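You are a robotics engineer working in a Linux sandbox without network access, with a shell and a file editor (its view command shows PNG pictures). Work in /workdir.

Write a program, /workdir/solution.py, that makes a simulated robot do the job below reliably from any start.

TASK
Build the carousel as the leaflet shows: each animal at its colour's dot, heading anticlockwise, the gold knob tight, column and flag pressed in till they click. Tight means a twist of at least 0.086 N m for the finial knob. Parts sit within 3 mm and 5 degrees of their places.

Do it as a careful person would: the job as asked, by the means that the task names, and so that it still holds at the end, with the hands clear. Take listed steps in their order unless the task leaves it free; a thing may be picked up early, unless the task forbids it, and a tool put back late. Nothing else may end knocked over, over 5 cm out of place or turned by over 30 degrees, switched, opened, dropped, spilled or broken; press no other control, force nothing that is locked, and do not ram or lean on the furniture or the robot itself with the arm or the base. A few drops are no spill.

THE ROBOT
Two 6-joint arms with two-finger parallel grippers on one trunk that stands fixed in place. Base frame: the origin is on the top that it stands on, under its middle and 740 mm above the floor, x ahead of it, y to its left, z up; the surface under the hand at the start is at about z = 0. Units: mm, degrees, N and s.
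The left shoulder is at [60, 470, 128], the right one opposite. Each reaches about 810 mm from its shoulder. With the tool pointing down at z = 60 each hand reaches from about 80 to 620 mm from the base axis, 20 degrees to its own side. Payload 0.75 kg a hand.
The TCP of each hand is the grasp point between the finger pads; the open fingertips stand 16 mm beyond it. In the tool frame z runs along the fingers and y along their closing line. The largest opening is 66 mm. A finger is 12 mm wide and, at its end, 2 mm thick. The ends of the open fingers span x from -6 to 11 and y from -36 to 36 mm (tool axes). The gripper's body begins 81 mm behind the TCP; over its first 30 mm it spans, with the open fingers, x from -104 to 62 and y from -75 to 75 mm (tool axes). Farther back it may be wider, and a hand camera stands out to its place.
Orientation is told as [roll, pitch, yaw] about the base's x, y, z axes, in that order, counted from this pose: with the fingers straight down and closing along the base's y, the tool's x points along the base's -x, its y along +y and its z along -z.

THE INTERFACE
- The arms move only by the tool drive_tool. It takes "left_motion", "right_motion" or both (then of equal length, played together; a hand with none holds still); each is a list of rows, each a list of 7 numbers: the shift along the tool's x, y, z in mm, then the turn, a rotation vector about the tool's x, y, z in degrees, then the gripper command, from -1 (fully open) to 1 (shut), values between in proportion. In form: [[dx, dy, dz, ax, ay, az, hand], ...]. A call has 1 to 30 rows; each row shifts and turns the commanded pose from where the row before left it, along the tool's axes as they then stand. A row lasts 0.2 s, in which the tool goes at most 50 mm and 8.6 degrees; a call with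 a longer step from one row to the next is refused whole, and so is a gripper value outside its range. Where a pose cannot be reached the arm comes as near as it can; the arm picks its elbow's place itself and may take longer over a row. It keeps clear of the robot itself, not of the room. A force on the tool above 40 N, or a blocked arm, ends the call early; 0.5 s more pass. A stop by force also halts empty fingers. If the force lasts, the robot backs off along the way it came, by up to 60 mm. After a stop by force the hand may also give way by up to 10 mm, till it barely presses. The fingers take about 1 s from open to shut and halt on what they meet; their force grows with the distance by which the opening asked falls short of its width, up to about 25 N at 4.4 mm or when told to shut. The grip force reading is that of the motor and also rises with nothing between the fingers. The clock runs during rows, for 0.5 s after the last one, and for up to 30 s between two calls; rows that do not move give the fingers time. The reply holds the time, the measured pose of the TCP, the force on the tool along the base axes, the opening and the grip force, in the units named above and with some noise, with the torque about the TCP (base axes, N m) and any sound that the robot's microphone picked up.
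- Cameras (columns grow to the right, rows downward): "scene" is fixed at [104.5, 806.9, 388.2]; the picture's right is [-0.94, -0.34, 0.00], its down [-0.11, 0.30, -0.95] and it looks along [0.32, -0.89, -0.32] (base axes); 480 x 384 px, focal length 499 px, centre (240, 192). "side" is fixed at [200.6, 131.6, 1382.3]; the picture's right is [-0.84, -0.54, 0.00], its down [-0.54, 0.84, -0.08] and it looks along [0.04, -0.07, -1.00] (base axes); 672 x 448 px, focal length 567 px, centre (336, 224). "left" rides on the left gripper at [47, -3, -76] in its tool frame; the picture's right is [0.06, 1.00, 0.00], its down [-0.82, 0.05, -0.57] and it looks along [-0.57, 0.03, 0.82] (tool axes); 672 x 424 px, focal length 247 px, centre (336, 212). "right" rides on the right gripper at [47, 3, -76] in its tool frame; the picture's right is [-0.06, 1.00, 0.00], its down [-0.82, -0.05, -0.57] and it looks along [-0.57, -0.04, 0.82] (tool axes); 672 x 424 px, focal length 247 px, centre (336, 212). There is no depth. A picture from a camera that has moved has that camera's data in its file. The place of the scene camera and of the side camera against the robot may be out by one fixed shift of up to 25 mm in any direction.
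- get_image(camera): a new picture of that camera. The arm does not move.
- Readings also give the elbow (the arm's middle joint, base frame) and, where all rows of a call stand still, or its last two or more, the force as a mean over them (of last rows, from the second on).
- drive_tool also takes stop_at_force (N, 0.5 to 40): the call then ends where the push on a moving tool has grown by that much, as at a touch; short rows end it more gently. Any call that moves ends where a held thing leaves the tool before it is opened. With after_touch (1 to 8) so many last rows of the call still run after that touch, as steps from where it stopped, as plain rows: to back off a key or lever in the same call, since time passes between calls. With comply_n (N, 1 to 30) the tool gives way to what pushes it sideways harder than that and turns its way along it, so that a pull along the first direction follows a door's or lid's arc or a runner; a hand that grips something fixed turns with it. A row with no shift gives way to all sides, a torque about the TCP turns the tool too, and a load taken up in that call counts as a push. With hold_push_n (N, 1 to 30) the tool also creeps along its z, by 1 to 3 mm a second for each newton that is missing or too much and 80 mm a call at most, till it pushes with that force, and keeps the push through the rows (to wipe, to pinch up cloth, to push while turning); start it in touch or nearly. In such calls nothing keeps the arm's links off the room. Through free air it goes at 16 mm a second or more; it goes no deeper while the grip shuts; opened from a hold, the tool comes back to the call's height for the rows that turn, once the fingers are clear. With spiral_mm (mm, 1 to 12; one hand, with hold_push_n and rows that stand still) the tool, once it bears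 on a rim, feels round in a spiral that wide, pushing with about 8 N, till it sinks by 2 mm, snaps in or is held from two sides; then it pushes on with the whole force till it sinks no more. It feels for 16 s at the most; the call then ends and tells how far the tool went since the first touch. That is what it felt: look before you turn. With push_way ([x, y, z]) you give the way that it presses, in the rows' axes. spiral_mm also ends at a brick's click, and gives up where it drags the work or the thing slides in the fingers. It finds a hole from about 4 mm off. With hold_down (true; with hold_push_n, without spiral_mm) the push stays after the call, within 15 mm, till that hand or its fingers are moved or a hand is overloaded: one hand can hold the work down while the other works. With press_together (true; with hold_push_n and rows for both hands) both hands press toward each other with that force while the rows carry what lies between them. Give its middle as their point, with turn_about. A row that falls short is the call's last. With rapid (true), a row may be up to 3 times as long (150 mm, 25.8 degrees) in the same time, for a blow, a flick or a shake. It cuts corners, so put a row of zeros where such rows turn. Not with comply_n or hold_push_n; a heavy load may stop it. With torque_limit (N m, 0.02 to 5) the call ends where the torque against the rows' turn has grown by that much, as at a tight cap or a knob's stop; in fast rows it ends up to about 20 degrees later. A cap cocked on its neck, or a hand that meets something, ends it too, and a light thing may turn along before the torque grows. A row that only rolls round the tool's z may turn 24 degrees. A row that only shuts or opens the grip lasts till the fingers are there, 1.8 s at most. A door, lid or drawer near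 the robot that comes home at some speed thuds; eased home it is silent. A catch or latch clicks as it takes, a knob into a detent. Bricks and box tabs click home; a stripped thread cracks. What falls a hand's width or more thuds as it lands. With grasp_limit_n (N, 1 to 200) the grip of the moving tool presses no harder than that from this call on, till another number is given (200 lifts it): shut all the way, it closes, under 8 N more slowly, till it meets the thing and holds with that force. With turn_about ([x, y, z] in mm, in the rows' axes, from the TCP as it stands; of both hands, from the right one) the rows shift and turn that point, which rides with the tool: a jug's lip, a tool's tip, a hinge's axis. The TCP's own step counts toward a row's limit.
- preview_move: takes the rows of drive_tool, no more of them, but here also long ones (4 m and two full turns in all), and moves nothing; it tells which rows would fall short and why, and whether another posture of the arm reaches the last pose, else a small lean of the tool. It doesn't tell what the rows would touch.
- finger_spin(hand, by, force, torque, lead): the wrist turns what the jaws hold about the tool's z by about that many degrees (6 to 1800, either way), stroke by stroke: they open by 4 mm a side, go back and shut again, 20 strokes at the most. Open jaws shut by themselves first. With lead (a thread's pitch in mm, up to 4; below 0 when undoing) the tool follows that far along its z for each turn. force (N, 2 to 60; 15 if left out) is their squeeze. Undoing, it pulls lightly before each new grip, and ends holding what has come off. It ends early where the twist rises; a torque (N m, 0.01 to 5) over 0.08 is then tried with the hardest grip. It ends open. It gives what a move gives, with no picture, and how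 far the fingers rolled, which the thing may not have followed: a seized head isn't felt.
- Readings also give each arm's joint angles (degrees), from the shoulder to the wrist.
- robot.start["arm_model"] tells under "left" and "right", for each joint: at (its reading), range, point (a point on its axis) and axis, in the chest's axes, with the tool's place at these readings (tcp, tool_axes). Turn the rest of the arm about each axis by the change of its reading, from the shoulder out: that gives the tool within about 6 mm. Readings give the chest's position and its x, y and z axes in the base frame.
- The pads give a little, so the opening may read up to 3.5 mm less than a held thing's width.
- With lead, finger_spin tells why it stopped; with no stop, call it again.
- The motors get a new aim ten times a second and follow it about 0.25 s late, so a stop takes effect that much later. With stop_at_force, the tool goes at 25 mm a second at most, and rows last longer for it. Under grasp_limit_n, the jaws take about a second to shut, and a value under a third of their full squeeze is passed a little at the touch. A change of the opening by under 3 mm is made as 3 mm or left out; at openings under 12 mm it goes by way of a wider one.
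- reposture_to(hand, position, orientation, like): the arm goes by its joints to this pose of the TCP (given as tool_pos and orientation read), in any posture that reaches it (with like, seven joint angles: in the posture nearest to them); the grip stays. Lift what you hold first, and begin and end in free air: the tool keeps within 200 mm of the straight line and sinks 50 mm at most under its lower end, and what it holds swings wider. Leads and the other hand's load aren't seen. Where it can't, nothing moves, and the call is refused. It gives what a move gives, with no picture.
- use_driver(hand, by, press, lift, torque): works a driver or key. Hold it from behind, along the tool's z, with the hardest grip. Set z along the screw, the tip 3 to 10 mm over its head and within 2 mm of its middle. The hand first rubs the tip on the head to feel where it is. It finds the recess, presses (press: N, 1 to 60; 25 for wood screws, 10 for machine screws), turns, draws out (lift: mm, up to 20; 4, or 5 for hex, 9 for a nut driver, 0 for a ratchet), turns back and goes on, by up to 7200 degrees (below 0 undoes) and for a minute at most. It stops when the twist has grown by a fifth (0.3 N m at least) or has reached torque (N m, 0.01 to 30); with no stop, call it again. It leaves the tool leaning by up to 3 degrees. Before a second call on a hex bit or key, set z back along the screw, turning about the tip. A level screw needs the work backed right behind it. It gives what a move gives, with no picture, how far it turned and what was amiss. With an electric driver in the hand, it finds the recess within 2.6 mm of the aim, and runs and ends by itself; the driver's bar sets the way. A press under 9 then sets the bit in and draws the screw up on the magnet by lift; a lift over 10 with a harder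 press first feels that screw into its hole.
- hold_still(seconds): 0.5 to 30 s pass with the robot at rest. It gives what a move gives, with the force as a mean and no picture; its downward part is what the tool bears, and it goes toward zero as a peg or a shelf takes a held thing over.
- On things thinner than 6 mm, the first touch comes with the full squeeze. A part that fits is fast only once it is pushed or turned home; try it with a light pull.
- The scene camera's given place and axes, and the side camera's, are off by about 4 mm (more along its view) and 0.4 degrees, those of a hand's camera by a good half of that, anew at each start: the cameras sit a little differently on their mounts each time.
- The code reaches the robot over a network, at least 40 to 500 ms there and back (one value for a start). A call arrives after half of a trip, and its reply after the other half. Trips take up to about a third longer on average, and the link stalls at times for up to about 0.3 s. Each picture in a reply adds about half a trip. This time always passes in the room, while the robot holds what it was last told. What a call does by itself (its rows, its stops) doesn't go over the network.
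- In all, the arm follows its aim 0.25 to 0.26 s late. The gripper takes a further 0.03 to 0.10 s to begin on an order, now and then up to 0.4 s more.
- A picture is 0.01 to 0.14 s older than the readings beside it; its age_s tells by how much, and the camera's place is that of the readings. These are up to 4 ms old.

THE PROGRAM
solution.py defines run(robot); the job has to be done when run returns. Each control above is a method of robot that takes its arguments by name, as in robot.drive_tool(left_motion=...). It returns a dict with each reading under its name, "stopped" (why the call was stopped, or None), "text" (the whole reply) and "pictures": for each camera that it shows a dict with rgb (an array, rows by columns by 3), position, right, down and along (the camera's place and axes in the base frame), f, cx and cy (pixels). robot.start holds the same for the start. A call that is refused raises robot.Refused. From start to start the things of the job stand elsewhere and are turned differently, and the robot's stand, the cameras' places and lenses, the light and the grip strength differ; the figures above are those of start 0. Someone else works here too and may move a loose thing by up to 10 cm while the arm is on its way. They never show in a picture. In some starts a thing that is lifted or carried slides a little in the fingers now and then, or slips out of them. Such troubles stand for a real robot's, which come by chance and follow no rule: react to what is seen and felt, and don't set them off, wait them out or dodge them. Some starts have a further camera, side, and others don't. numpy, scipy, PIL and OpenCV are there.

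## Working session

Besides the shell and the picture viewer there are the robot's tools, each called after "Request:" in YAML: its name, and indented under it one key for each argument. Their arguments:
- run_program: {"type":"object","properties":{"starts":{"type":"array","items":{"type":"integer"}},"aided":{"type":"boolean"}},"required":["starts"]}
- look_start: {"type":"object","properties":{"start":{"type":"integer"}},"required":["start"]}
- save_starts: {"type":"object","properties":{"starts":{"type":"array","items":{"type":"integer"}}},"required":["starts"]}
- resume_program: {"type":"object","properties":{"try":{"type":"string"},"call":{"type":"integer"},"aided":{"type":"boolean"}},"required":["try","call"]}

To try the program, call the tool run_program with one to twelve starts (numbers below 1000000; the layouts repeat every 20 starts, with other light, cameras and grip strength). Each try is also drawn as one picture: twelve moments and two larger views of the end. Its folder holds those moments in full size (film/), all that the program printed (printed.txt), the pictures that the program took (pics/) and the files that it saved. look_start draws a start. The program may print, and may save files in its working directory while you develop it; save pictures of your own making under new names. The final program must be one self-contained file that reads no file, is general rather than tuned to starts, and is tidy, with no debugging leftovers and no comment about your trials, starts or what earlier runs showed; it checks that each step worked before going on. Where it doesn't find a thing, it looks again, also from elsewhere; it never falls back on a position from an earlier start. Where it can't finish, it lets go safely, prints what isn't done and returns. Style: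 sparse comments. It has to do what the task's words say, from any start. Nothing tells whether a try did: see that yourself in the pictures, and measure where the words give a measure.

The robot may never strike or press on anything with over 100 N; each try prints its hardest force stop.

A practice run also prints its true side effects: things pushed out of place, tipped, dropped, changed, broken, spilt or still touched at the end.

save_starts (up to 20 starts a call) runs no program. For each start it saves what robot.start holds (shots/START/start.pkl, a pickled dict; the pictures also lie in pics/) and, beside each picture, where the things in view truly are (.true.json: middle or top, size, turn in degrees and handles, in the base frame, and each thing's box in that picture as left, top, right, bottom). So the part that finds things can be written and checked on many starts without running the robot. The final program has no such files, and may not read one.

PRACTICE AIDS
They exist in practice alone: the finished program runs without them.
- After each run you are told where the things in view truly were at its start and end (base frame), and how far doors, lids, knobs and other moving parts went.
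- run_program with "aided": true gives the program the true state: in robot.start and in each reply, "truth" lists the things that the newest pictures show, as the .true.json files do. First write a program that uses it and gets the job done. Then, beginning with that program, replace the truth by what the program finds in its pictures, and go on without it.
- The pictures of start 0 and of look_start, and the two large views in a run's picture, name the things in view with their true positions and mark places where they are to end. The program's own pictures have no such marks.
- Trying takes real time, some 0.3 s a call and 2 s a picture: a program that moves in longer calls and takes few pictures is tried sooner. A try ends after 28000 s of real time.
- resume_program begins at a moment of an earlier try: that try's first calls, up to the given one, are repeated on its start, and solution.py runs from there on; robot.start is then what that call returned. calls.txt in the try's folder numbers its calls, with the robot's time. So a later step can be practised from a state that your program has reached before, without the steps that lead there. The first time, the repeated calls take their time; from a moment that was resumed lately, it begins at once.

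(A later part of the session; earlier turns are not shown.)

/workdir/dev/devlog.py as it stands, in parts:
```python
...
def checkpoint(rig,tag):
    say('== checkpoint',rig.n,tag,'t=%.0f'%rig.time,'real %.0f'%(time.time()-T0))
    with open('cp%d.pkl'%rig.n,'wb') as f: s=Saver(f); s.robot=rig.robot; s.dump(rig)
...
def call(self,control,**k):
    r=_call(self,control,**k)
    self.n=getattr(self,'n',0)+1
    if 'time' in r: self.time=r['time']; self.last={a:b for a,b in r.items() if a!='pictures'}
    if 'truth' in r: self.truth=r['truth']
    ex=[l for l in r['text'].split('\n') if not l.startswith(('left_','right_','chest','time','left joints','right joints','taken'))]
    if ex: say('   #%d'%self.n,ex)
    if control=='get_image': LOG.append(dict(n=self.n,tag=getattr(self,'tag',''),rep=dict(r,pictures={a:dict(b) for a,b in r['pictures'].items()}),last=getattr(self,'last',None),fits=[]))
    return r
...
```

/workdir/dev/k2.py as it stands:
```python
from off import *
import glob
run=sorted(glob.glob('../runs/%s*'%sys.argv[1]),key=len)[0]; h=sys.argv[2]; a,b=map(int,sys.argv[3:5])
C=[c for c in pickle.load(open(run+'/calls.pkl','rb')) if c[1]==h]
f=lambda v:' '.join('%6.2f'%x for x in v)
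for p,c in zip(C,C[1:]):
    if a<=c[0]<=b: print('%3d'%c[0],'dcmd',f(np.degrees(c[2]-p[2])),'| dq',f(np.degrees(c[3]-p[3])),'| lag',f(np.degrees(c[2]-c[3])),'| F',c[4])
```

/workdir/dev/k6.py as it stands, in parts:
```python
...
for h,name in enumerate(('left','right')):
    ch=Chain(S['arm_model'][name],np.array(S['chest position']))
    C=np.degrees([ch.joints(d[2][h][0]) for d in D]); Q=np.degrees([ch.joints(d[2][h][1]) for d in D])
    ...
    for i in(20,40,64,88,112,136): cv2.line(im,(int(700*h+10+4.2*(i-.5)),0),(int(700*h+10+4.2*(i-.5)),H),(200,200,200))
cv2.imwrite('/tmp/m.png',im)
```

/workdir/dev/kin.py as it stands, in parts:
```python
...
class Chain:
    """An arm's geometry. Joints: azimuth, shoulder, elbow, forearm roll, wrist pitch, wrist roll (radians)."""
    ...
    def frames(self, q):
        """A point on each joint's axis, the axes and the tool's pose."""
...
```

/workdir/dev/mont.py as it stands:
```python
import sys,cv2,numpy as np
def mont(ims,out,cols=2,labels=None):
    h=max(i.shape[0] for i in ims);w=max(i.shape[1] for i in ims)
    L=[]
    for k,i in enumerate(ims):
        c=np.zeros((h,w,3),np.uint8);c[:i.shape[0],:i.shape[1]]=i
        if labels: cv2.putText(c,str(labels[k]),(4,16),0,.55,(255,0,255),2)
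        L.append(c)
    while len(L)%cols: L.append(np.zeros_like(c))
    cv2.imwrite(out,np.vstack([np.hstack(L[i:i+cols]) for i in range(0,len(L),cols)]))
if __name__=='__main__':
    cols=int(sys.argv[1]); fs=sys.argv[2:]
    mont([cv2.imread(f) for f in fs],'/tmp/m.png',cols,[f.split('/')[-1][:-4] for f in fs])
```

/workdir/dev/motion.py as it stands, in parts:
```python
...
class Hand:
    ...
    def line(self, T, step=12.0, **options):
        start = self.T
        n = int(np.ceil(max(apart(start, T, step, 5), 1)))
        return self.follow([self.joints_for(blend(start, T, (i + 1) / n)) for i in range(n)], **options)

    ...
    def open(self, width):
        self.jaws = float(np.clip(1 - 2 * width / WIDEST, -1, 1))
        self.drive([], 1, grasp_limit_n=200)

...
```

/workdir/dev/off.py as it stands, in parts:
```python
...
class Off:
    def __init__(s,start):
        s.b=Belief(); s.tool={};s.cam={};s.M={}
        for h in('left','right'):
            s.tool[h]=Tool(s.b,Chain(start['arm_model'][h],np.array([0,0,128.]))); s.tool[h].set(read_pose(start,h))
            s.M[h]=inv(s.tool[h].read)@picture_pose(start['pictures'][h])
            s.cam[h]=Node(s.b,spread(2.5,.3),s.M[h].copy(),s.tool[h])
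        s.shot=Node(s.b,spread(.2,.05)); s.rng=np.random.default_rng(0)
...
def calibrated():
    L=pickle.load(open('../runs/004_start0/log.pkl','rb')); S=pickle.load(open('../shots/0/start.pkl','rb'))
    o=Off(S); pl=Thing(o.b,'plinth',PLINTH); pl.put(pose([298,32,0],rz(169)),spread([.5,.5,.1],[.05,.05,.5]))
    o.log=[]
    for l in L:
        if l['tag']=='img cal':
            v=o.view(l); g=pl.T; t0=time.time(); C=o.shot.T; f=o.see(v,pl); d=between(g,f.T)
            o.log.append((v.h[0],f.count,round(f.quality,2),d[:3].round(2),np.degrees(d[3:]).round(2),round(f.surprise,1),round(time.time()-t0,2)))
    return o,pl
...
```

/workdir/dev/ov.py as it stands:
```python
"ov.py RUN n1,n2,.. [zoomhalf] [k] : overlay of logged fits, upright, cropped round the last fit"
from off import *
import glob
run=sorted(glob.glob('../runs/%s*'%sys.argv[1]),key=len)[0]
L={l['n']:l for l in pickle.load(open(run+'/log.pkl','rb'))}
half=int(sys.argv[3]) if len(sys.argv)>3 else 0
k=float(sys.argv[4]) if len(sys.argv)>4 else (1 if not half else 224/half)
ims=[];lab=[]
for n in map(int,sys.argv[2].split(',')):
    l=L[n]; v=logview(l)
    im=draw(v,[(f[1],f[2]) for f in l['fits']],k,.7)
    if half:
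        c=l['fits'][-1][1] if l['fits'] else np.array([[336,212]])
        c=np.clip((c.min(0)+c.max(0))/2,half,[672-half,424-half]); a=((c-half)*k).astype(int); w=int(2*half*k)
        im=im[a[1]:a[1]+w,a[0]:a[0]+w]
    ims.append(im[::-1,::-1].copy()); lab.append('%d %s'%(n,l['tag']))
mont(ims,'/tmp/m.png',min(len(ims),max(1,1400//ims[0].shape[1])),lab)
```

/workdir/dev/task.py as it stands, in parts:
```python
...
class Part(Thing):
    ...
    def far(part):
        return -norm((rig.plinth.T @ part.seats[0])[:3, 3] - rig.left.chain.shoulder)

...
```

```bash
cd /workdir/runs; grep -h "heard\|left the tool" 013_*/out.txt | cut -c1-300; for s in 1 7; do echo ==== $s; sed -n '/checkpoint.*survey/,$p' 013_start$s/out.txt | cut -c1-200 | grep -v 'see #.* True\|\* step\|\* resync\|\* align\|miss\|checkpoint' | sed 's/the force on the tool changed.*//; s/stopped in row//; s/the commanded pose is now the measured one/CMD=/' | head -75; done
```

```text
   #109 ['the right tool went since the first touch: [0.5, 0.3, -1.2]', 'heard: snap', 'stopped in row 3 (right hand): it sank and bears again, or is held from two sides; the commanded pose is now the measured one']
   #95 ['the left tool went since the first touch: [0.3, -0.2, -1.3]', 'heard: snap', 'stopped in row 3 (left hand): it sank and bears again, or is held from two sides; the commanded pose is now the measured one']
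==== 1
plan column right fetch True 3.8 [323.08  44.86  22.81] lean 50
   opening 28.3
plan column right held True 1.9 [323.45  44.68  22.82] lean 51
   peg yaw -24.0 [0 0 1 1 1 1 2 2 2 2 2 2 2 2 1 1 2 1 1 1 1 0 0 0 0 0 0 0 0 0]
   vantage 20 (-60, 20, 210, array([19., 78., 78.]))
   shift [ 1.01 -1.11]
   #74 ['the right tool went since the first touch: [-1.2, -0.7, -2.4]']
   * spiral foot [-0.78 -0.48 16.4 ] tilt 2.0 yaw 1.4 F [-6.5 -4.6  5. ] t=150
   * seen foot [-2.78 -3.2  17.9 ] tilt 2.0 yaw 1.4 F [-0.1 -2.5  6.3] t=150
TROUBLE not in
plan column right held True 2.4 [324.66  41.47  22.81] lean 53
   peg yaw 31.5 [ 5  4  4  3  3  3  3  3  3  2  3  3  3  3  3  3  5  6  6  8  8  8  9  9 10 11 11 10  8  6]
   vantage 9 (-30, 20, 210, array([19., 80., 80.]))
   shift [-0.14  0.74]
   #109 ['the right tool went since the first touch: [0.5, 0.3, -1.2]', 'heard: snap', ' 3 (right hand): it sank and bears again, or is held from two sides; the commanded pose is now the
   * spiral foot [ 3.44 -0.76  0.11] tilt 1.7 yaw 0.4 F [-0.2 -0.9 -0.8] t=195
   * seen foot [ 0.02  0.1  -0.66] tilt 0.2 yaw 0.2 F [0.  0.7 6.4] t=196
   #113 [" 7 (right hand): 
   * press 10 foot [ 2.23 -0.57 -0.15] tilt 1.3 yaw 0.3 F [ 2.1  0.1 -0.2] t=199
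   * press 18 foot [ 6.39 -1.7  -0.38] tilt 2.8 yaw 0.5 F [-4.1 -4.6 13.3] t=201
   * press 26 foot [11.07 -2.91 -1.46] tilt 4.9 yaw 0.7 F [ -7.3 -10.   25.2] t=203
   * press 34 foot [15.95 -4.59 -6.56] tilt 6.4 yaw 0.7 F [ -7.  -15.2  31.3] t=205
   * pressed foot [-0.14 -0.02  0.07] tilt 0.8 yaw 1.7 F [ -7.  -15.2  31.3] t=205
   * seated foot [ 0.14 -0.24 -0.03] tilt 0.0 yaw -0.0 F [ 2.3  7.7 -3. ] t=210
plan tiger left fetch True 5.8 [379.66  31.23  22.45] lean 45
   opening 13.2
plan tiger left held True 1.8 [380.82  30.68  22.43] lean 47
   vantage 21 (-45, 20, 210, array([25., 74., 74.]))
   shift [0.38 1.45]
   #159 ['the left tool went since the first touch: [-1.9, 3.0, -1.1]']
   * spiral foot [ 1.66  1.36 -0.62] tilt 0.9 yaw 0.3 F [-5.9  3.7  7.1] t=291
   * seen foot [ 0.65 -0.07 -0.7 ] tilt 0.7 yaw 0.5 F [-0.8  0.8  4.7] t=292
   #163 [" 6 (left hand): 
   * press 7 foot [-0.13  0.02 -0.06] tilt 0.1 yaw 0.8 F [-2.5  1.1  0.4] t=294
   * pressed foot [ 0.05 -0.49 -0.57] tilt 0.8 yaw -0.1 F [-2.5  1.1  0.4] t=294
   * seated foot [ 0.14 -0.08 -0.53] tilt 0.4 yaw 0.9 F [ 2.2 -3.  -2.5] t=299
plan elephant left fetch True 6.3 [309.05   2.61  22.16] lean 30
   opening 13.1
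plan elephant left held True 3.8 [309.17   2.73  22.17] lean 31
   vantage 13 (30, 20, 165, array([27., 55., 55.]))
   shift [-1.28  0.77]
   #211 ['the left tool went since the first touch: [0.6, -0.9, -0.7]']
   * spiral foot [ 1.73 -1.42  0.22] tilt 2.0 yaw -0.5 F [  6.8 -10.1   9.9] t=372
   * seen foot [-0.58 -0.09  0.71] tilt 0.9 yaw -0.7 F [-1.1  0.1  6.9] t=373
   #215 [" 4 (left hand): 
   * press 7 foot [ 1.22 -0.37  0.43] tilt 1.3 yaw -0.7 F [0.2 0.1 2.1] t=375
   * pressed foot [-0.29 -0.7   0.57] tilt 0.7 yaw -0.9 F [0.2 0.1 2.1] t=375
   * seated foot [ 0.04 -0.13  0.25] tilt 0.1 yaw -0.1 F [ 2.2 -5.9 -1.1] t=380
==== 7
plan column left fetch True 0.7 [308.9   74.03  22.59] lean 15
   opening 10.5
plan column left held True 0.1 [309.15  74.31  22.58] lean 15
   peg yaw 7.5 [0 0 0 0 0 0 0 0 0 0 0 1 1 1 1 1 1 1 1 0 1 0 0 0 0 0 0 0 0 1]
   vantage 4 (-30, 20, 210, array([19., 78., 78.]))
   shift [ 0.12 -1.49]
   #69 ['the left tool went since the first touch: [-0.5, 0.0, -2.8]']
   * spiral foot [ 0.14 -4.87 15.27] tilt 1.1 yaw 1.5 F [-3.3  3.4 10.3] t=143
   * seen foot [-0.26 -1.36 17.85] tilt 0.5 yaw 0.8 F [0.1 0.3 8.1] t=143
TROUBLE not in
plan column left held True 0.2 [309.17  74.42  22.64] lean 16
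   peg yaw -7.5 [0 1 1 1 1 1 1 1 1 2 2 2 2 2 2 1 1 1 1 1 1 0 0 1 1 1 1 0 1 1]
   vantage 4 (-30, 20, 210, array([19., 76., 76.]))
   shift [-0.54 -0.52]
   #95 ['the left tool went since the first touch: [0.3, -0.2, -1.3]', 'heard: snap', ' 3 (left hand): it sank and bears again, or is held from two sides; the commanded pose is now the m
   * spiral foot [ 1.2  -3.49 -0.29] tilt 0.7 yaw 0.4 F [ 0.5 -0.1  3.5] t=170
   * seen foot [ 0.05 -0.   -0.46] tilt 0.3 yaw 0.2 F [-0.8  0.8  6.8] t=170
   #99 [" 4 (left hand): 
   * press 10 foot [-1.26  2.16 -0.29] tilt 0.8 yaw 0.2 F [-2.1  4.1 -6. ] t=172
   #100 [" 7 (left hand): 
   * press 18 foot [-1.63  3.43 -0.68] tilt 1.0 yaw 0.3 F [-3.   3.9 -5.5] t=174
   * press 26 foot [ 0.49 -2.74 -3.31] tilt 0.3 yaw 0.3 F [-2.7  4.5 19.4] t=176
   #102 ['stops so far: 1, the hardest at 44 N', ' 7 (left hand): the force on the tool passed its limit at 44 N (the readings are from after the stop); the commanded pose is now the mea
   * press 34 foot [ 2.58 -9.2  -3.53] tilt 2.6 yaw 0.3 F [ 0.3 -1.2  3.5] t=178
     see #104 l column False 110 0.38 [0. 0. 0.] [0. 0. 0.] chi -1
   * pressed foot [ 1.19  0.99 -0.66] tilt 0.5 yaw 0.5 F [ 0.3 -1.2  3.5] t=178
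   #105 ['stops so far: 1, the hardest at 44 N']
   #106 ['stops so far: 1, the hardest at 44 N']
   #107 ['stops so far: 1, the hardest at 44 N']
   * seated foot [ 0.09 -0.09 -0.3 ] tilt 0.2 yaw -0.1 F [-0.8 -0.3 -2.6] t=182
plan pole left fetch True 2.6 [372.83  31.81  22.29] lean 20
   #110 ['stops so far: 1, the hardest at 44 N']
   #111 ['stops so far: 1, the hardest at 44 N']
   #112 ['stops so far: 1, the hardest at 44 N']
   #114 ['stops so far: 1, the hardest at 44 N']
   #116 ['stops so far: 1, the hardest at 44 N']
   #117 ['stops so far: 1, the hardest at 44 N']
   #118 ['stops so far: 1, the hardest at 44 N']
   #119 ['stops so far: 1, the hardest at 44 N']
   #120 ['stops so far: 1, the hardest at 44 N']
   #121 ['stops so far: 1, the hardest at 44 N']
   opening 8.5
   #122 ['stops so far: 1, the hardest at 44 N']
plan pole left held True 1.2 [372.74  31.98  22.31] lean 21
   #124 ['stops so far: 1, the hardest at 44 N']
   #126 ['stops so far: 1, the hardest at 44 N']
   vantage 4 (-45, 20, 210, array([20., 71., 71.]))
   #127 ['stops so far: 1, the hardest at 44 N']
   #130 ['stops so far: 1, the hardest at 44 N']
   #133 ['stops so far: 1, the hardest at 44 N']
   shift [0.06 1.5 ]
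   #136 ['stops so far: 1, the hardest at 44 N']
   #137 ['stops so far: 1, the hardest at 44 N']
   #138 ['stops so far: 1, the hardest at 44 N']
   #139 ['stops so far: 1, the hardest at 44 N']
   #140 ['stops so far: 1, the hardest at 44 N']
   #141 ['stops so far: 1, the hardest at 44 N']
   #142 ['stops so far: 1, the hardest at 44 N']
   #143 ['stops so far: 1, the hardest at 44 N']
   #144 ['stops so far: 1, the hardest at 44 N']
   #145 ['the left tool went since the first touch: [0.8, 0.4, -4.4]', 'stops so far: 1, the hardest at 44 N']
   * spiral foot [ 0.2   1.94 15.18] tilt 2.6 yaw 0.0 F [-8.1  7.9  8.1] t=246
   #146 ['stops so far: 1, the hardest at 44 N']
   * seen foot [-4.21  3.95 19.16] tilt 3.2 yaw 0.0 F [-0.2  1.3  7.1] t=247
   #149 ['stops so far: 1, the hardest at 44 N']
TROUBLE not in
plan pole left held True 1.2 [372.54  31.74  22.42] lean 23
   #150 ['stops so far: 1, the hardest at 44 N']
   #151 ['stops so far: 1, the hardest at 44 N']
   #153 ['stops so far: 1, the hardest at 44 N']
   vantage 4 (-45, 20, 210, array([17., 71., 71.]))
   #154 ['stops so far: 1, the hardest at 44 N']
   #157 ['stops so far: 1, the hardest at 44 N']
   #160 ['stops so far: 1, the hardest at 44 N']
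   shift [0.24 0.71]
```

```bash
cd /workdir/dev; export OMP_NUM_THREADS=1 OPENBLAS_NUM_THREADS=1
sed -i "s/'right joints','taken'))/'right joints','taken','stops so far'))/" devlog.py
cat > k9.py <<'E'
from off import *
import glob
S=pickle.load(open('../shots/0/start.pkl','rb')); ch={h:Chain(S['arm_model'][h],np.array(S['chest position'])) for h in('left','right')}
im=np.full((900,1380,3),255,np.uint8)
for r,run in enumerate(sys.argv[1:]):
    C=pickle.load(open('../runs/%s/calls.pkl'%run,'rb')); A=[]
    for n,h,c,q,F,M,ok in C:
        if not ok: continue
        P,X,T=ch[h].frames(q); tau=(np.cross(X,T[:3,3]-P)/1000)@F+X@M
        A.append((np.degrees(c-q),tau,h=='left',F[2]))
    lag=np.array([a[0] for a in A]); tau=np.array([a[1] for a in A])
    for j in range(6):
        sx=100/max(1.5,abs(lag[:,j]).max()); sy=130/abs(tau[:,j]).max(); o=np.array([115+230*j,150+300*r])
        cv2.line(im,tuple(o-[105,0]),tuple(o+[105,0]),(200,200,200)); cv2.line(im,tuple(o-[0,135]),tuple(o+[0,135]),(200,200,200))
        for a in A: cv2.circle(im,tuple((o+[a[0][j]*sx,a[1][j]*sy]).astype(int)),2,(255,0,0) if a[2] else (0,0,255),-1 if a[3]>5 else 1)
        k=-np.polyfit(lag[:,j],tau[:,j],1)[0]*57.3
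        cv2.putText(im,'J%d x%.1f y%.2f k%.0f'%(j+1,100/sx,130/sy,k),tuple(o-[105,135]),0,.45,(0,0,0),1)
cv2.imwrite('/tmp/m.png',im)
E
python3 k9.py 013_start0 013_start1 013_start11
```

```text
(no output)
```

View /tmp/m.png

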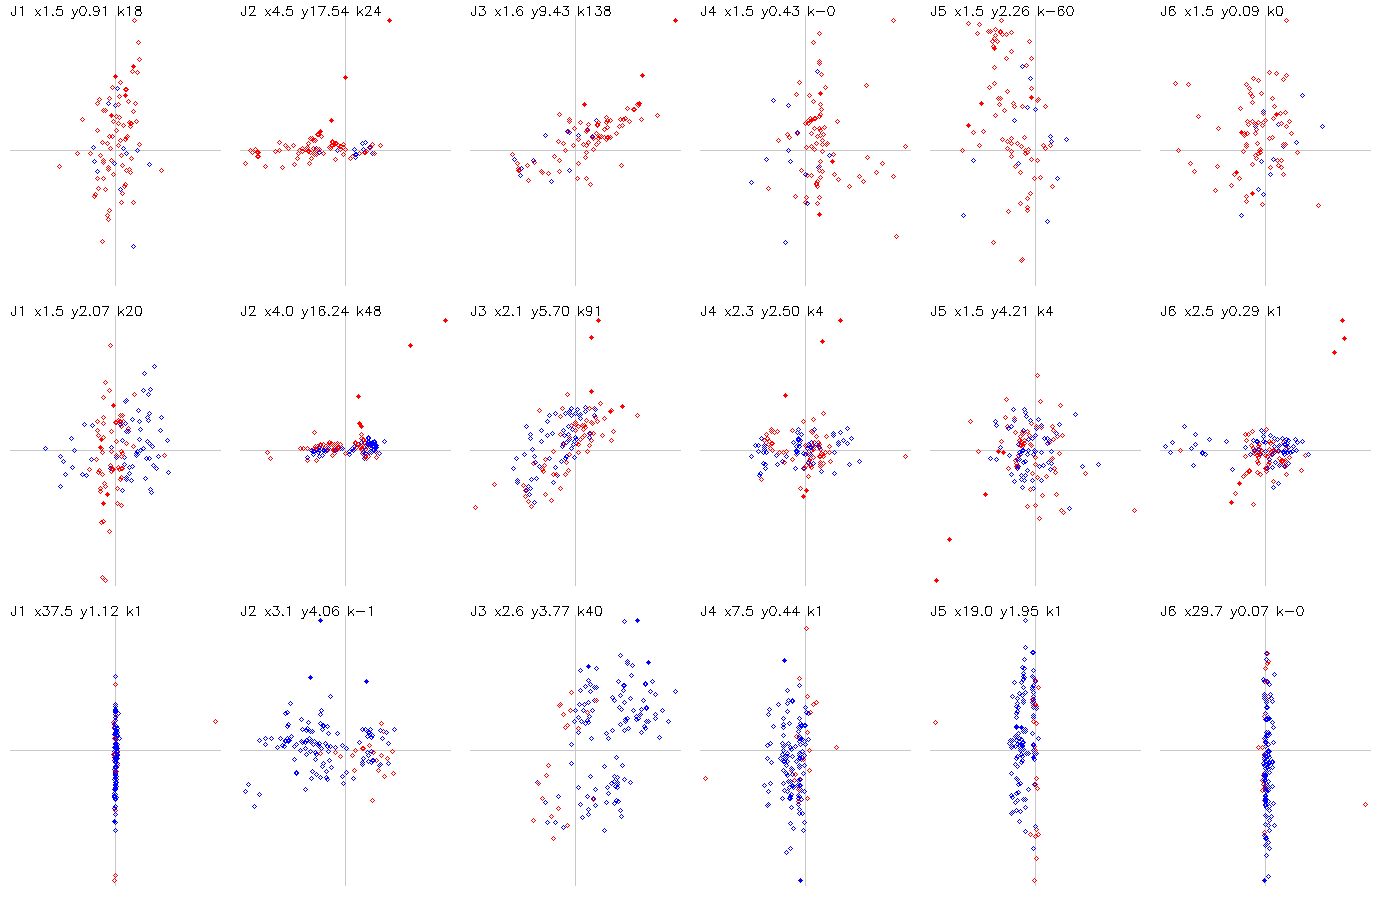

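```bash
cd /workdir/runs; cat > ../dev/brief.sh <<'E'
sed -n '/checkpoint.*survey/,$p' /workdir/runs/$1/out.txt | grep -v "see #.* True\|\* step\|\* resync\|\* align\|miss\|checkpoint\|opening\|\['stops so far[^']*'\]$\|vantage" | sed "s/the force on the tool changed.*//; s/stopped in row//; s/the commanded pose is now the measured one/CMD=/; s/it sank and bears again, or is held from two sides/SANK/; s/the .* tool went since the first touch/went/" | cut -c1-200
E
sh ../dev/brief.sh 013_start7 | tail -32; for s in 10 4; do echo ==== $s; sh ../dev/brief.sh 013_start$s;  done
```

```text
TROUBLE not in
plan pole left held True 1.2 [372.54  31.74  22.42] lean 23
   shift [0.24 0.71]
   #175 ['went: [2.9, 1.9, -4.3]', 'stops so far: 1, the hardest at 44 N']
   * spiral foot [-1.36  4.05 15.45] tilt 3.0 yaw -0.0 F [-6.3  5.7  8. ] t=292
   * seen foot [-2.91  4.73 19.02] tilt 2.8 yaw -0.0 F [ 0.2 -0.1  6.9] t=293
TROUBLE not in
plan pole left held True 1.2 [372.44  31.62  22.43] lean 23
   shift [ 0.37 -0.05]
   #207 ['went: [-0.2, -1.2, -4.1]', 'stops so far: 1, the hardest at 44 N']
   * spiral foot [ 2.8   2.33 15.2 ] tilt 2.8 yaw 0.0 F [-3.7  2.7 10.1] t=340
   * seen foot [-3.82  4.53 18.93] tilt 5.2 yaw 0.0 F [-1.7  3.2  7.8] t=341
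TROUBLE not in
plan pole left held True 1.4 [372.47  31.61  22.44] lean 29
   shift [-0.   -0.19]
   #231 ['went: [1.4, -0.8, -17.0]', 'stops so far: 1, the hardest at 44 N', ' 3 (left hand): SANK; CMD=']
   * spiral foot [2.68 1.55 1.31] tilt 1.1 yaw -0.0 F [ 1.8 -0.7  3.8] t=367
   * seen foot [ 0.32 -0.01  0.73] tilt 1.0 yaw 0.0 F [-1.6  2.3  8.5] t=368
   #235 ['stops so far: 1, the hardest at 44 N', " 4 (left hand): 
   * press 7 foot [ 0.72 -2.05  2.03] tilt 1.2 yaw 0.0 F [-4.8  4.6 -3. ] t=370
   * pressed foot [-0.35  0.05  1.39] tilt 0.4 yaw -0.0 F [-4.8  4.6 -3. ] t=370
   * seated foot [-0.14  0.12  1.16] tilt 0.6 yaw 0.0 F [-2.9  1.8 -2. ] t=374
plan pole left fetch True 2.7 [270.58   8.45  21.99] lean 20
plan pole left held True 0.9 [270.74   8.35  21.97] lean 21
   shift [-0.68 -1.34]
   #276 ['went: [-0.8, 0.7, -2.2]', 'stops so far: 1, the hardest at 44 N']
   * spiral foot [ 4.32 -4.35 -1.22] tilt 2.1 yaw 0.0 F [ 3.4 -8.7 12.4] t=439
   * seen foot [ 0.67 -0.11  0.81] tilt 2.4 yaw -0.0 F [-1.4  1.3  6.9] t=440
   #280 ['stops so far: 1, the hardest at 44 N', " 5 (left hand): 
   * press 7 foot [ 4.05 -2.63  1.28] tilt 3.2 yaw -0.0 F [ 0.  -1.   3.3] t=442
   * pressed foot [ 0.66 -0.52  0.81] tilt 0.7 yaw 0.0 F [ 0.  -1.   3.3] t=442
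   * seated foot [ 0.32 -0.35  1.03] tilt 0.3 yaw -0.0 F [ 0.2  1.  -3.8] t=446
==== 10
plan pole left fetch True 1.7 [ 282.85 -117.61   22.3 ] lean 35
plan pole left held True 0.2 [ 282.59 -117.53   22.27] lean 34
   shift [-0.47 -1.42]
   #59 ['went: [-0.1, 0.6, -6.3]', ' 3 (left hand): SANK; CMD=']
   * spiral foot [ 5.8  -0.32  0.34] tilt 1.0 yaw 0.0 F [-1.   2.1  0.3] t=136
   * seen foot [0.42 0.1  0.94] tilt 1.9 yaw 0.0 F [-0.7  0.3  6.1] t=137
   #63 [" 8 (left hand): 
   * press 7 foot [ 5.29 -0.27 -2.83] tilt 0.6 yaw -0.0 F [-1.6  2.   0.7] t=141
   * pressed foot [-0.01  0.09  1.01] tilt 1.6 yaw -0.0 F [-1.6  2.   0.7] t=141
   * seated foot [0.45 0.06 1.08] tilt 0.2 yaw 0.0 F [ 2.6 -6.7 -1.1] t=147
plan pole left fetch True 1.0 [181.22 -90.19  22.42] lean 20
TROUBLE no way to the pole
plan pole left fetch True 1.0 [181.22 -90.19  22.42] lean 20
plan pole left held True 0.0 [180.95 -90.13  22.46] lean 20
   shift [-1.5   0.08]
   #108 ['went: [0.5, -3.7, -5.9]', ' 3 (left hand): SANK; CMD=']
   * spiral foot [ 6.02 -3.77 -4.9 ] tilt 2.5 yaw -0.0 F [ 1.8 -1.5  6. ] t=230
   * seen foot [-0.17  0.06  1.09] tilt 2.1 yaw -0.0 F [-1.6  1.1  7. ] t=231
   #112 [" 6 (left hand): 
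   * press 7 foot [ 1.84 -1.87 -3.06] tilt 1.4 yaw -0.0 F [ 0.4  3.4 -0.5] t=234
   * pressed foot [-0.08 -0.09  1.54] tilt 1.2 yaw -0.0 F [ 0.4  3.4 -0.5] t=234
   * seated foot [ 0.3  -0.05  1.05] tilt 0.3 yaw -0.0 F [ 2.8 -8.1 -1.8] t=240
plan pole left fetch True 1.4 [310.93 -16.22  22.23] lean 20
TROUBLE no way to the pole
plan pole left fetch True 1.4 [310.93 -16.22  22.23] lean 20
TROUBLE no way to the pole
plan pole left fetch True 1.4 [310.93 -16.22  22.23] lean 20
TROUBLE no way to the pole
plan pole left fetch True 1.4 [310.93 -16.22  22.23] lean 20
TROUBLE no way to the pole
plan pole left fetch True 1.4 [310.93 -16.22  22.23] lean 20
TROUBLE no way to the pole
==== 4
plan pole left fetch True 1.5 [354.13  30.52  22.25] lean 20
plan pole left held True 0.1 [355.83  29.18  22.24] lean 22
   shift [-0. -0.]
   #67 ['went: [0.5, -2.6, -18.1]', ' 3 (left hand): SANK; CMD=']
   * spiral foot [ 4.11 -0.28  1.47] tilt 1.2 yaw -0.0 F [-0.8  1.1  1. ] t=153
   * seen foot [-0.17  0.25  1.26] tilt 1.7 yaw -0.0 F [-0.6  1.3  6.7] t=154
   #71 [" 3 (left hand): 
   * press 7 foot [-2.01 -0.53  1.46] tilt 2.2 yaw -0.0 F [-2.6  2.  -3.1] t=157
   * pressed foot [0.24 0.24 1.53] tilt 1.2 yaw -0.0 F [-2.6  2.  -3.1] t=157
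   * seated foot [0.39 0.04 1.07] tilt 0.2 yaw 0.0 F [-0.5 -0.1 -3.5] t=163
plan pole left fetch True 1.5 [252.67   2.91  22.39] lean 20
TROUBLE no way to the pole
plan pole left fetch True 1.5 [252.67   2.91  22.39] lean 20
TROUBLE no way to the pole
plan pole left fetch True 1.5 [252.67   2.91  22.39] lean 20
plan pole left held True 0.1 [252.68   3.06  22.53] lean 21
   shift [ 0. -0.]
   #117 [" 12 (left hand): 
   * press 7 foot [ -0.38  -0.79 -13.44] tilt 1.0 yaw 0.0 F [-0.9 -0.4 -0.9] t=233
   * pressed foot [ -0.01  -0.19 -13.93] tilt 0.5 yaw 0.0 F [-0.9 -0.4 -0.9] t=233
   * seated foot [ -0.13   0.07 -13.99] tilt 0.6 yaw 0.0 F [ 0.   0.5 -2.9] t=240
plan pole left fetch True 1.4 [330.46 133.19  22.06] lean 20
TROUBLE no way to the pole
plan pole left fetch True 1.4 [330.46 133.19  22.06] lean 20
TROUBLE no way to the pole
plan pole left fetch True 1.4 [330.46 133.19  22.06] lean 20
TROUBLE no way to the pole
plan pole left fetch True 1.4 [330.46 133.19  22.06] lean 20
     see #128 l pole False 98 0.3 [0. 0. 0.] [0. 0. 0.] chi -1
TROUBLE the pole is not where it was
     spot #131 pole True [400.41 385.27  61.51] yaw 4 tilt 0 [(67, 0.93), (67, 0.61), (63, 0.16), (2, 0.0), (2, 0.0)] 0.2s
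```

```bash
cd /workdir/runs; sh ../dev/brief.sh 013_start11; grep -n "#.*\[['\"]" 013_start11/out.txt | head -5 | cut -c1-250; for s in 0 1 4 7 10 11; do cat 013_start$s/printed.txt | tail -3; done
```

```text
plan tiger left fetch True 3.4 [189.25  39.45  22.11] lean 0
plan tiger left held True 0.6 [188.99  39.3   22.11] lean 0
     see #55 r plinth False 224 0.31 [0. 0. 0.] [0. 0. 0.] chi -1
     see #55 r tiger False 95 0.28 [0. 0. 0.] [0. 0. 0.] chi -1
     see #58 r plinth False 216 0.25 [0. 0. 0.] [0. 0. 0.] chi -1
     see #58 r tiger False 92 0.28 [0. 0. 0.] [0. 0. 0.] chi -1
     see #61 r plinth False 209 0.18 [0. 0. 0.] [0. 0. 0.] chi -1
     see #61 r tiger False 93 0.27 [0. 0. 0.] [0. 0. 0.] chi -1
   shift [0. 0.]
   #77 ['went: [0.0, 0.6, -1.4]']
   * spiral foot [ 1.2  -1.62 -1.8 ] tilt 2.5 yaw -0.5 F [-1.7  2.2 10.2] t=193
     see #79 r plinth False 180 0.12 [0. 0. 0.] [0. 0. 0.] chi -1
     see #79 r tiger False 66 0.2 [0. 0. 0.] [0. 0. 0.] chi -1
   * seen foot [ 1.62 -0.24 -1.09] tilt 1.7 yaw -0.0 F [-0.8  0.6  7.7] t=195
   #81 [" 4 (left hand): 
   * press 7 foot [ 1.96 -0.41 -1.51] tilt 1.8 yaw 0.0 F [ 0.4 -0.1  0.6] t=198
     see #82 r plinth False 167 0.12 [0. 0. 0.] [0. 0. 0.] chi -1
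     see #82 r tiger False 67 0.21 [0. 0. 0.] [0. 0. 0.] chi -1
   * pressed foot [ 1.44 -0.04 -1.11] tilt 1.7 yaw -0.3 F [ 0.4 -0.1  0.6] t=198
     see #87 r plinth False 188 0.14 [0. 0. 0.] [0. 0. 0.] chi -1
     see #87 r tiger False 109 0.17 [0. 0. 0.] [0. 0. 0.] chi -1
   * seated foot [ 0.23 -0.02 -0.99] tilt 0.2 yaw -0.3 F [ 0.7  1.  -3.4] t=205
plan turtle left fetch True 3.8 [250.68  88.7   21.94] lean 0
plan turtle left held True 0.3 [250.66  88.71  21.92] lean 2
   shift [-0.  0.]
   #128 [" 10 (left hand): 
   * press 7 foot [-0.22 -0.65  0.73] tilt 1.5 yaw 0.1 F [ 0.   0.9 -1.5] t=281
   * pressed foot [-0.92  0.35  0.84] tilt 1.1 yaw -0.0 F [ 0.   0.9 -1.5] t=281
   * seated foot [-0.    0.14  0.39] tilt 0.3 yaw 0.2 F [-0.3  0.8 -4.3] t=288
plan elephant left fetch True 4.2 [140.47 105.23  22.2 ] lean 5
plan elephant left held True 0.2 [140.42 105.24  22.21] lean 5
   shift [-0. -0.]
   #171 ['went: [-0.2, 0.1, -1.0]']
   * spiral foot [-0.06  0.9  -0.85] tilt 1.6 yaw 0.2 F [-0.1 -7.7 13. ] t=371
   * seen foot [0.57 0.91 0.62] tilt 0.9 yaw 0.4 F [-0.1 -0.1  7.1] t=372
   #175 [" 3 (left hand): 
   * press 7 foot [0.22 2.01 0.21] tilt 1.0 yaw 0.4 F [-0.4  0.  -2.1] t=375
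   * pressed foot [-1.01 -0.24  1.08] tilt 1.2 yaw -0.4 F [-0.4  0.  -2.1] t=375
   * seated foot [-0.09 -0.03  0.64] tilt 0.2 yaw 0.4 F [-0.3  0.3 -3.8] t=382
plan tapir left fetch True 3.4 [202.06 153.5   22.04] lean 0
plan tapir left held True 1.2 [202.06 153.51  22.05] lean 3
     see #207 l turtle False 139 0.38 [0. 0. 0.] [0. 0. 0.] chi -1
   shift [-0.  0.]
   #222 [" 5 (left hand): 
   * press 7 foot [-3.22  1.62 10.83] tilt 6.0 yaw -0.1 F [-1.7  2.  -1.6] t=453
   * pressed foot [12.61 -1.38 16.32] tilt 13.9 yaw -1.5 F [-1.7  2.  -1.6] t=453
     see #228 r tapir False 112 0.19 [0. 0. 0.] [0. 0. 0.] chi -1
     see #229 l tapir False 117 0.42 [0. 0. 0.] [0. 0. 0.] chi -1
   * seated foot [ 0.06 -0.01 16.32] tilt 0.0 yaw 0.0 F [-0.1  0.5 -3.5] t=460
103:   #77 ['the left tool went since the first touch: [0.0, 0.6, -1.4]']
111:   #81 ["stopped in row 4 (left hand): the force on the tool changed by as much as was asked; the commanded pose now lies on the row's line, as far along as the tool got"]
162:   #128 ["stopped in row 10 (left hand): the force on the tool changed by as much as was asked; the commanded pose now lies on the row's line, as far along as the tool got"]
210:   #171 ['the left tool went since the first touch: [-0.2, 0.1, -1.0]']
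218:   #175 ["stopped in row 3 (left hand): the force on the tool changed by as much as was asked; the commanded pose now lies on the row's line, as far along as the tool got"]
```

```bash
cd /workdir/runs; st(){ awk -v a="$2" -v b="$3" '/== checkpoint/{n=$3} n==a' 013_start$1/out.txt | grep "shift\|\* step\|spiral" | sed 's/ *\* step foot//; s/ yaw [-0-9.]*//; s/ t=.*//' | tail -n ${3:-14}; echo; }; grep -h "hover" 013_start1/out.txt 013_start7/out.txt 013_start10/out.txt 013_start11/out.txt | cut -c1-40 | tr '\n' ';'; echo; st 1 $(grep "hover tiger" 013_start1/out.txt | awk '{print $3}') 16; st 7 $(grep "hover pole" 013_start7/out.txt | awk 'NR==3{print $3}') 16;  st 10 $(grep "hover pole" 013_start10/out.txt | awk 'NR==1{print $3}') 16; st 11 $(grep "hover tapir" 013_start11/out.txt | awk 'NR==1{print $3}') 16
```

```text
== checkpoint 59 hover column t=120 real;== checkpoint 94 hover column t=179 real;== checkpoint 150 hover tiger t=265 real;== checkpoint 198 hover elephant t=343 r;== checkpoint 64 hover column t=122 real;== checkpoint 88 hover column t=162 real;== checkpoint 135 hover pole t=222 real ;== checkpoint 162 hover pole t=266 real ;== checkpoint 192 hover pole t=312 real ;== checkpoint 224 hover pole t=359 real ;== checkpoint 268 hover pole t=415 real ;== checkpoint 53 hover pole t=124 real 1;== checkpoint 95 hover pole t=198 real 2;== checkpoint 62 hover tiger t=156 real ;== checkpoint 117 hover turtle t=264 rea;== checkpoint 163 hover elephant t=342 r;== checkpoint 210 hover tapir t=436 real;
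   shift [0.38 1.45]
 [-0.64  1.24 20.84] tilt 0.3 F [0.  0.1 1.5]
 [ 0.76  0.89 18.72] tilt 0.3 F [ 0.4 -0.4  1.8]
 [ 0.86  0.98 18.42] tilt 0.4 F [0.  0.4 0.9]
 [ 0.81  0.88 17.  ] tilt 0.5 F [-4.   2.5  2.4]
 [ 0.67  0.82 16.82] tilt 0.5 F [-4.   1.6  2.4]
 [ 0.75  0.41 15.31] tilt 0.5 F [-2.9  1.6  2. ]
 [ 0.73  0.53 14.71] tilt 0.5 F [-1.8 -0.2  2.1]
 [ 0.76  0.77 13.7 ] tilt 0.5 F [-2.5 -0.6  1.8]
   * spiral foot [ 1.66  1.36 -0.62] tilt 0.9 F [-5.9  3.7  7.1]

   shift [ 0.37 -0.05]
 [ 0.25  0.69 24.84] tilt 0.2 F [ 4.4 -4.1 -0.3]
 [ 0.47  1.26 24.04] tilt 0.2 F [ 7.6 -6.1  1.6]
 [-0.54 -1.1  19.5 ] tilt 0.2 F [ 7.1 -7.2  0.3]
 [-0.57 -1.13 19.7 ] tilt 0.2 F [ 3.6 -3.2  0.2]
 [-0.48 -1.09 20.  ] tilt 0.2 F [-1.3  1.8 -2.8]
 [-0.76 -0.7  20.5 ] tilt 0.0 F [-1.1  1.1 -1.1]
 [-0.4   0.33 21.4 ] tilt 0.2 F [-4.1  2.6 -2.4]
 [-0.08  0.53 21.7 ] tilt 0.3 F [-3.3  3.4 -2.5]
 [ 0.77  2.19 21.69] tilt 0.7 F [ 4.2 -3.5  0.2]
 [ 0.5   1.47 19.6 ] tilt 0.6 F [ 7.9 -6.9  4.3]
 [ 0.48  1.45 19.6 ] tilt 0.7 F [ 8.4 -6.6  4.3]
 [ 0.42  1.33 19.6 ] tilt 1.0 F [ 8.8 -7.8  4.2]
 [ 0.59  0.93 19.5 ] tilt 1.2 F [ 8.6 -6.9  5.4]
 [ 0.52  0.81 19.5 ] tilt 1.2 F [ 8.7 -7.3  5.5]
   * spiral foot [ 2.8   2.33 15.2 ] tilt 2.8 F [-3.7  2.7 10.1]

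   shift [-0.47 -1.42]
 [-0.78 -0.8  19.17] tilt 0.4 F [-2.6  5.3  0. ]
 [-0.02 -0.53 17.68] tilt 0.5 F [-3.5  6.8 -0.8]
 [ 0.07 -0.49 15.88] tilt 0.6 F [-2.3  5.3  0.4]
 [ 0.19 -0.43 15.49] tilt 0.6 F [-2.3  4.5  0.8]
 [ 0.77 -0.77 12.8 ] tilt 0.8 F [-2.8  7.4 -0.9]
   * spiral foot [ 5.8  -0.32  0.34] tilt 1.0 F [-1.   2.1  0.3]

   shift [-0.  0.]
 [-3.96  1.28 22.43] tilt 5.0 F [-0.6  1.9  0.9]
 [-3.79  1.5  22.33] tilt 5.0 F [ 0.7 -1.3  1.3]
 [-1.97  0.85 19.84] tilt 4.9 F [ 1.8 -3.5  2.8]
 [-1.52  0.62 18.93] tilt 4.8 F [ 1.4 -3.   2. ]
 [-0.46  0.17 17.54] tilt 4.8 F [ 2.5 -2.5  0.8]
 [-0.12  0.   17.24] tilt 4.7 F [ 0.4 -1.2  1.1]
 [-0.68  0.64 17.02] tilt 5.0 F [ 1.4 -1.5  2. ]
 [-0.45  0.57 16.02] tilt 5.0 F [ 1.6 -2.   2. ]
 [-0.44  0.68 15.21] tilt 5.0 F [ 1.  -2.2  2.1]
 [ 0.18  0.77 14.3 ] tilt 5.1 F [ 3.1 -3.2  2.3]
 [ 0.29  0.78 13.89] tilt 5.1 F [ 1.  -2.6  6.7]
```

View /workdir/runs/013_start4/film.png

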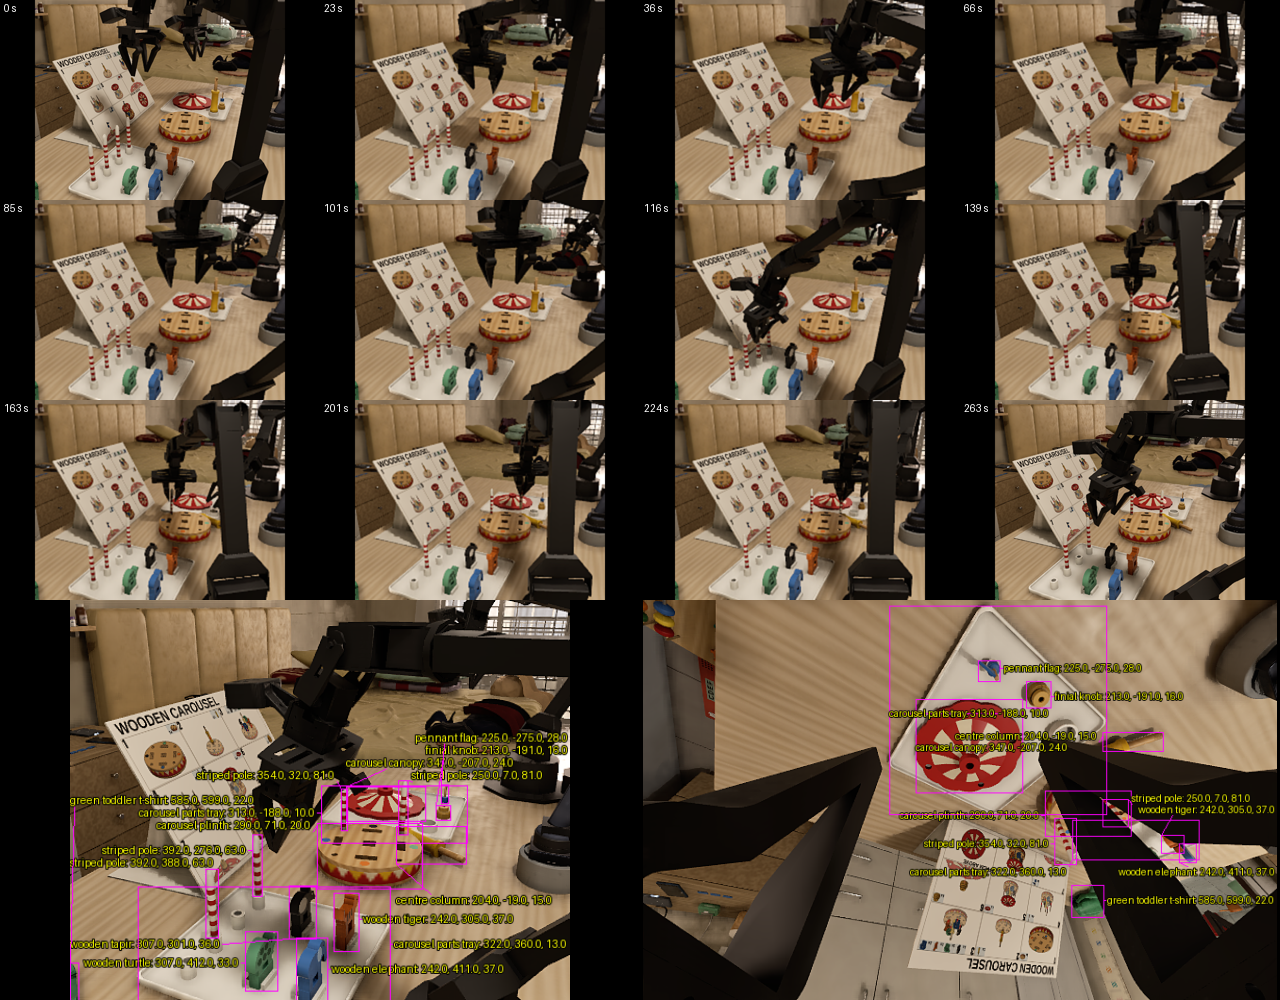

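```bash
cd /workdir/runs; grep "spot\|vantage" 013_start4/out.txt | cut -c1-190 | head -24; echo; grep -c . 013_start11/out.txt; sed -n '/plan tiger left held/,/hover tiger/p' 013_start11/out.txt | cut -c1-150 | head -8; cd ../dev; python3 k2.py 013_start11 right 40 60; sed -n 48,56p ../runs/013_start11/calls.txt
```

```text
     spot #3 plinth True [304.81  78.73  20.23] yaw 106 tilt 0 [(344, 0.77), (206, 0.32), (211, 0.28), (349, 0.37), (208, 0.32), (345, 0.89), (344, 0.8), (345, 0.87)] 2.7s
     spot #15 tiger True [247.19 310.29  35.61] yaw -90 tilt 0 [(95, 0.93), (98, 0.38), (58, 0.36), (137, 0.36), (126, 0.56)] 7.3s
     spot #15 turtle True [311.28 421.21  31.95] yaw -90 tilt 0 [(115, 0.94), (113, 0.71), (58, 0.33), (106, 0.39), (103, 0.34)] 7.3s
     spot #15 tapir True [310.36 309.48  34.74] yaw -90 tilt 0 [(77, 0.91), (62, 0.21), (99, 0.42), (92, 0.3), (78, 0.92)] 7.9s
     spot #15 elephant True [245.64 419.13  35.91] yaw -90 tilt 0 [(56, 0.77), (61, 0.23), (57, 0.28), (54, 0.8), (56, 0.75)] 7.5s
     spot #15 pole True [397.35 278.18  61.29] yaw 0 tilt 0 [(60, 0.77), (58, 0.78), (51, 0.78), (60, 0.77), (32, 0.81)] 0.6s
     spot #15 pole True [381.89 441.45  59.93] yaw 13 tilt 0 [(60, 0.75), (51, 0.78), (61, 0.8), (43, 0.49), (57, 0.79)] 0.4s
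     spot #15 pole True [397.54 333.71  61.  ] yaw 1 tilt 0 [(36, 0.89), (32, 0.75), (28, 0.82), (43, 0.51), (3, 0.0)] 0.4s
     spot #15 pole True [381.34 387.89  60.81] yaw 6 tilt 0 [(32, 0.75), (32, 0.78), (2, 0.0), (61, 0.25), (61, 0.23)] 0.3s
     spot #28 column False [ 0.    0.   77.35] yaw 0 tilt 0 [(104, 0.1), (108, 0.14), (71, 0.14), (104, 0.19), (98, 0.11)] 0.5s
     spot #28 canopy True [ 341.49 -209.06   24.79] yaw 11 tilt 0 [(336, 0.91), (331, 0.72), (342, 0.1), (294, 0.11), (236, 0.07), (329, 0.74)] 2.3s
     spot #28 knob True [ 208.39 -189.13   14.04] yaw 1 tilt 0 [(52, 0.9), (42, 0.21), (56, 0.32), (47, 0.28), (52, 0.4)] 0.3s
     spot #28 flag True [ 219.74 -264.4    25.37] yaw -89 tilt 0 [(51, 0.84), (49, 0.59), (51, 0.84), (47, 0.47), (57, 0.44)] 1.8s
     spot #30 column False [ 0.    0.   77.35] yaw 0 tilt 0 [(58, 0.62), (84, 0.2), (110, 0.11), (106, 0.16), (104, 0.12)] 0.3s
     spot #32 column False [ 0.    0.   77.35] yaw 0 tilt 0 [(98, 0.12), (84, 0.23), (114, 0.06), (104, 0.1), (103, 0.13)] 0.4s
     spot #34 column False [ 0.    0.   77.35] yaw 0 tilt 0 [(65, 0.62), (99, 0.12), (72, 0.06), (95, 0.08), (43, 0.28)] 0.3s
     spot #36 column False [ 0.    0.   77.35] yaw 0 tilt 0 [(70, 0.2), (82, 0.18), (70, 0.14), (93, 0.15), (98, 0.09)] 0.3s
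   vantage 4 (-30, 20, 210, array([18., 73., 73.]))
   vantage 7 (-15, 20, 210, array([31., 48., 48.]))
     spot #131 pole True [400.41 385.27  61.51] yaw 4 tilt 0 [(67, 0.93), (67, 0.61), (63, 0.16), (2, 0.0), (2, 0.0)] 0.2s

288
plan tiger left held True 0.6 [188.99  39.3   22.11] lean 0
     see #52 l plinth True 246 0.79 [-0.14  0.11 -0.  ] [ 0.   -0.02  0.01] chi 3
     see #52 l tiger True 108 0.61 [-4.6   0.88 -4.94] [ 1.05  6.16 -0.04] chi 26
   vantage 4 (15, 20, 210, array([26., 59., 59.]))
     see #55 r plinth False 224 0.31 [0. 0. 0.] [0. 0. 0.] chi -1
     see #55 r tiger False 95 0.28 [0. 0. 0.] [0. 0. 0.] chi -1
     see #56 l plinth True 241 0.8 [-0.03  0.04 -0.  ] [-0. -0.  0.] chi 1
     see #56 l tiger True 110 0.65 [ 0.03 -0.08 -0.08] [ 0.    0.01 -0.21] chi 1
 50 dcmd  -6.99  -1.44   0.67   1.43   3.53  -5.64 | dq  -6.70  -0.62   0.31   1.41   2.87  -5.58 | lag   0.21   0.31  -0.38  -0.40   0.75   0.14 | F [1.8 3.5 2.1]
 53 dcmd  15.09  32.52  19.62  78.90 -66.05 -104.89 | dq  15.39  31.71  19.14  78.19 -65.37 -104.49 | lag  -0.08   1.12   0.10   0.30   0.07  -0.26 | F [ 0.5 -0.6  2.1]
48 133.9 s drive_tool
49 134.4 s get_image
50 136.9 s drive_tool
51 141.8 s drive_tool
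52 142.2 s get_image
53 148.1 s drive_tool
54 149.7 s drive_tool
55 150.2 s get_image
56 151.0 s get_image
```

```bash
cd /workdir/dev; export OMP_NUM_THREADS=1 OPENBLAS_NUM_THREADS=1; python3 ov.py 013_start11 55,52; cp /tmp/m.png /tmp/a.png; python3 ov.py 013_start4 28,30; cp /tmp/m.png /tmp/b.png; python3 -c "
import cv2,numpy as np
cv2.imwrite('/tmp/m.png',np.vstack([cv2.imread('/tmp/a.png'),cv2.imread('/tmp/b.png')]))"; grep "see #.* r plinth" ../runs/013_start11/out.txt | head -8 | cut -c1-120
```

```text
     see #20 r plinth True 325 0.86 [-6.4  -2.23  0.  ] [-0.    0.   -0.98] chi 2
     see #22 r plinth True 253 0.86 [ 4.6   1.51 -0.01] [ 0.01 -0.    0.7 ] chi 1
     see #24 r plinth True 279 0.84 [0.93 0.35 0.  ] [-0.    0.    0.14] chi 1
     see #26 r plinth True 283 0.83 [ 0.08 -0.05  0.  ] [-0.   -0.    0.01] chi 0
     see #28 r plinth True 303 0.83 [-0.01  0.01 -0.  ] [ 0.  0. -0.] chi 0
     see #30 r plinth True 43 0.67 [ 0.3  -0.14 -0.  ] [0.   0.   0.05] chi 1
     see #55 r plinth False 224 0.31 [0. 0. 0.] [0. 0. 0.] chi -1
     see #58 r plinth False 216 0.25 [0. 0. 0.] [0. 0. 0.] chi -1
```

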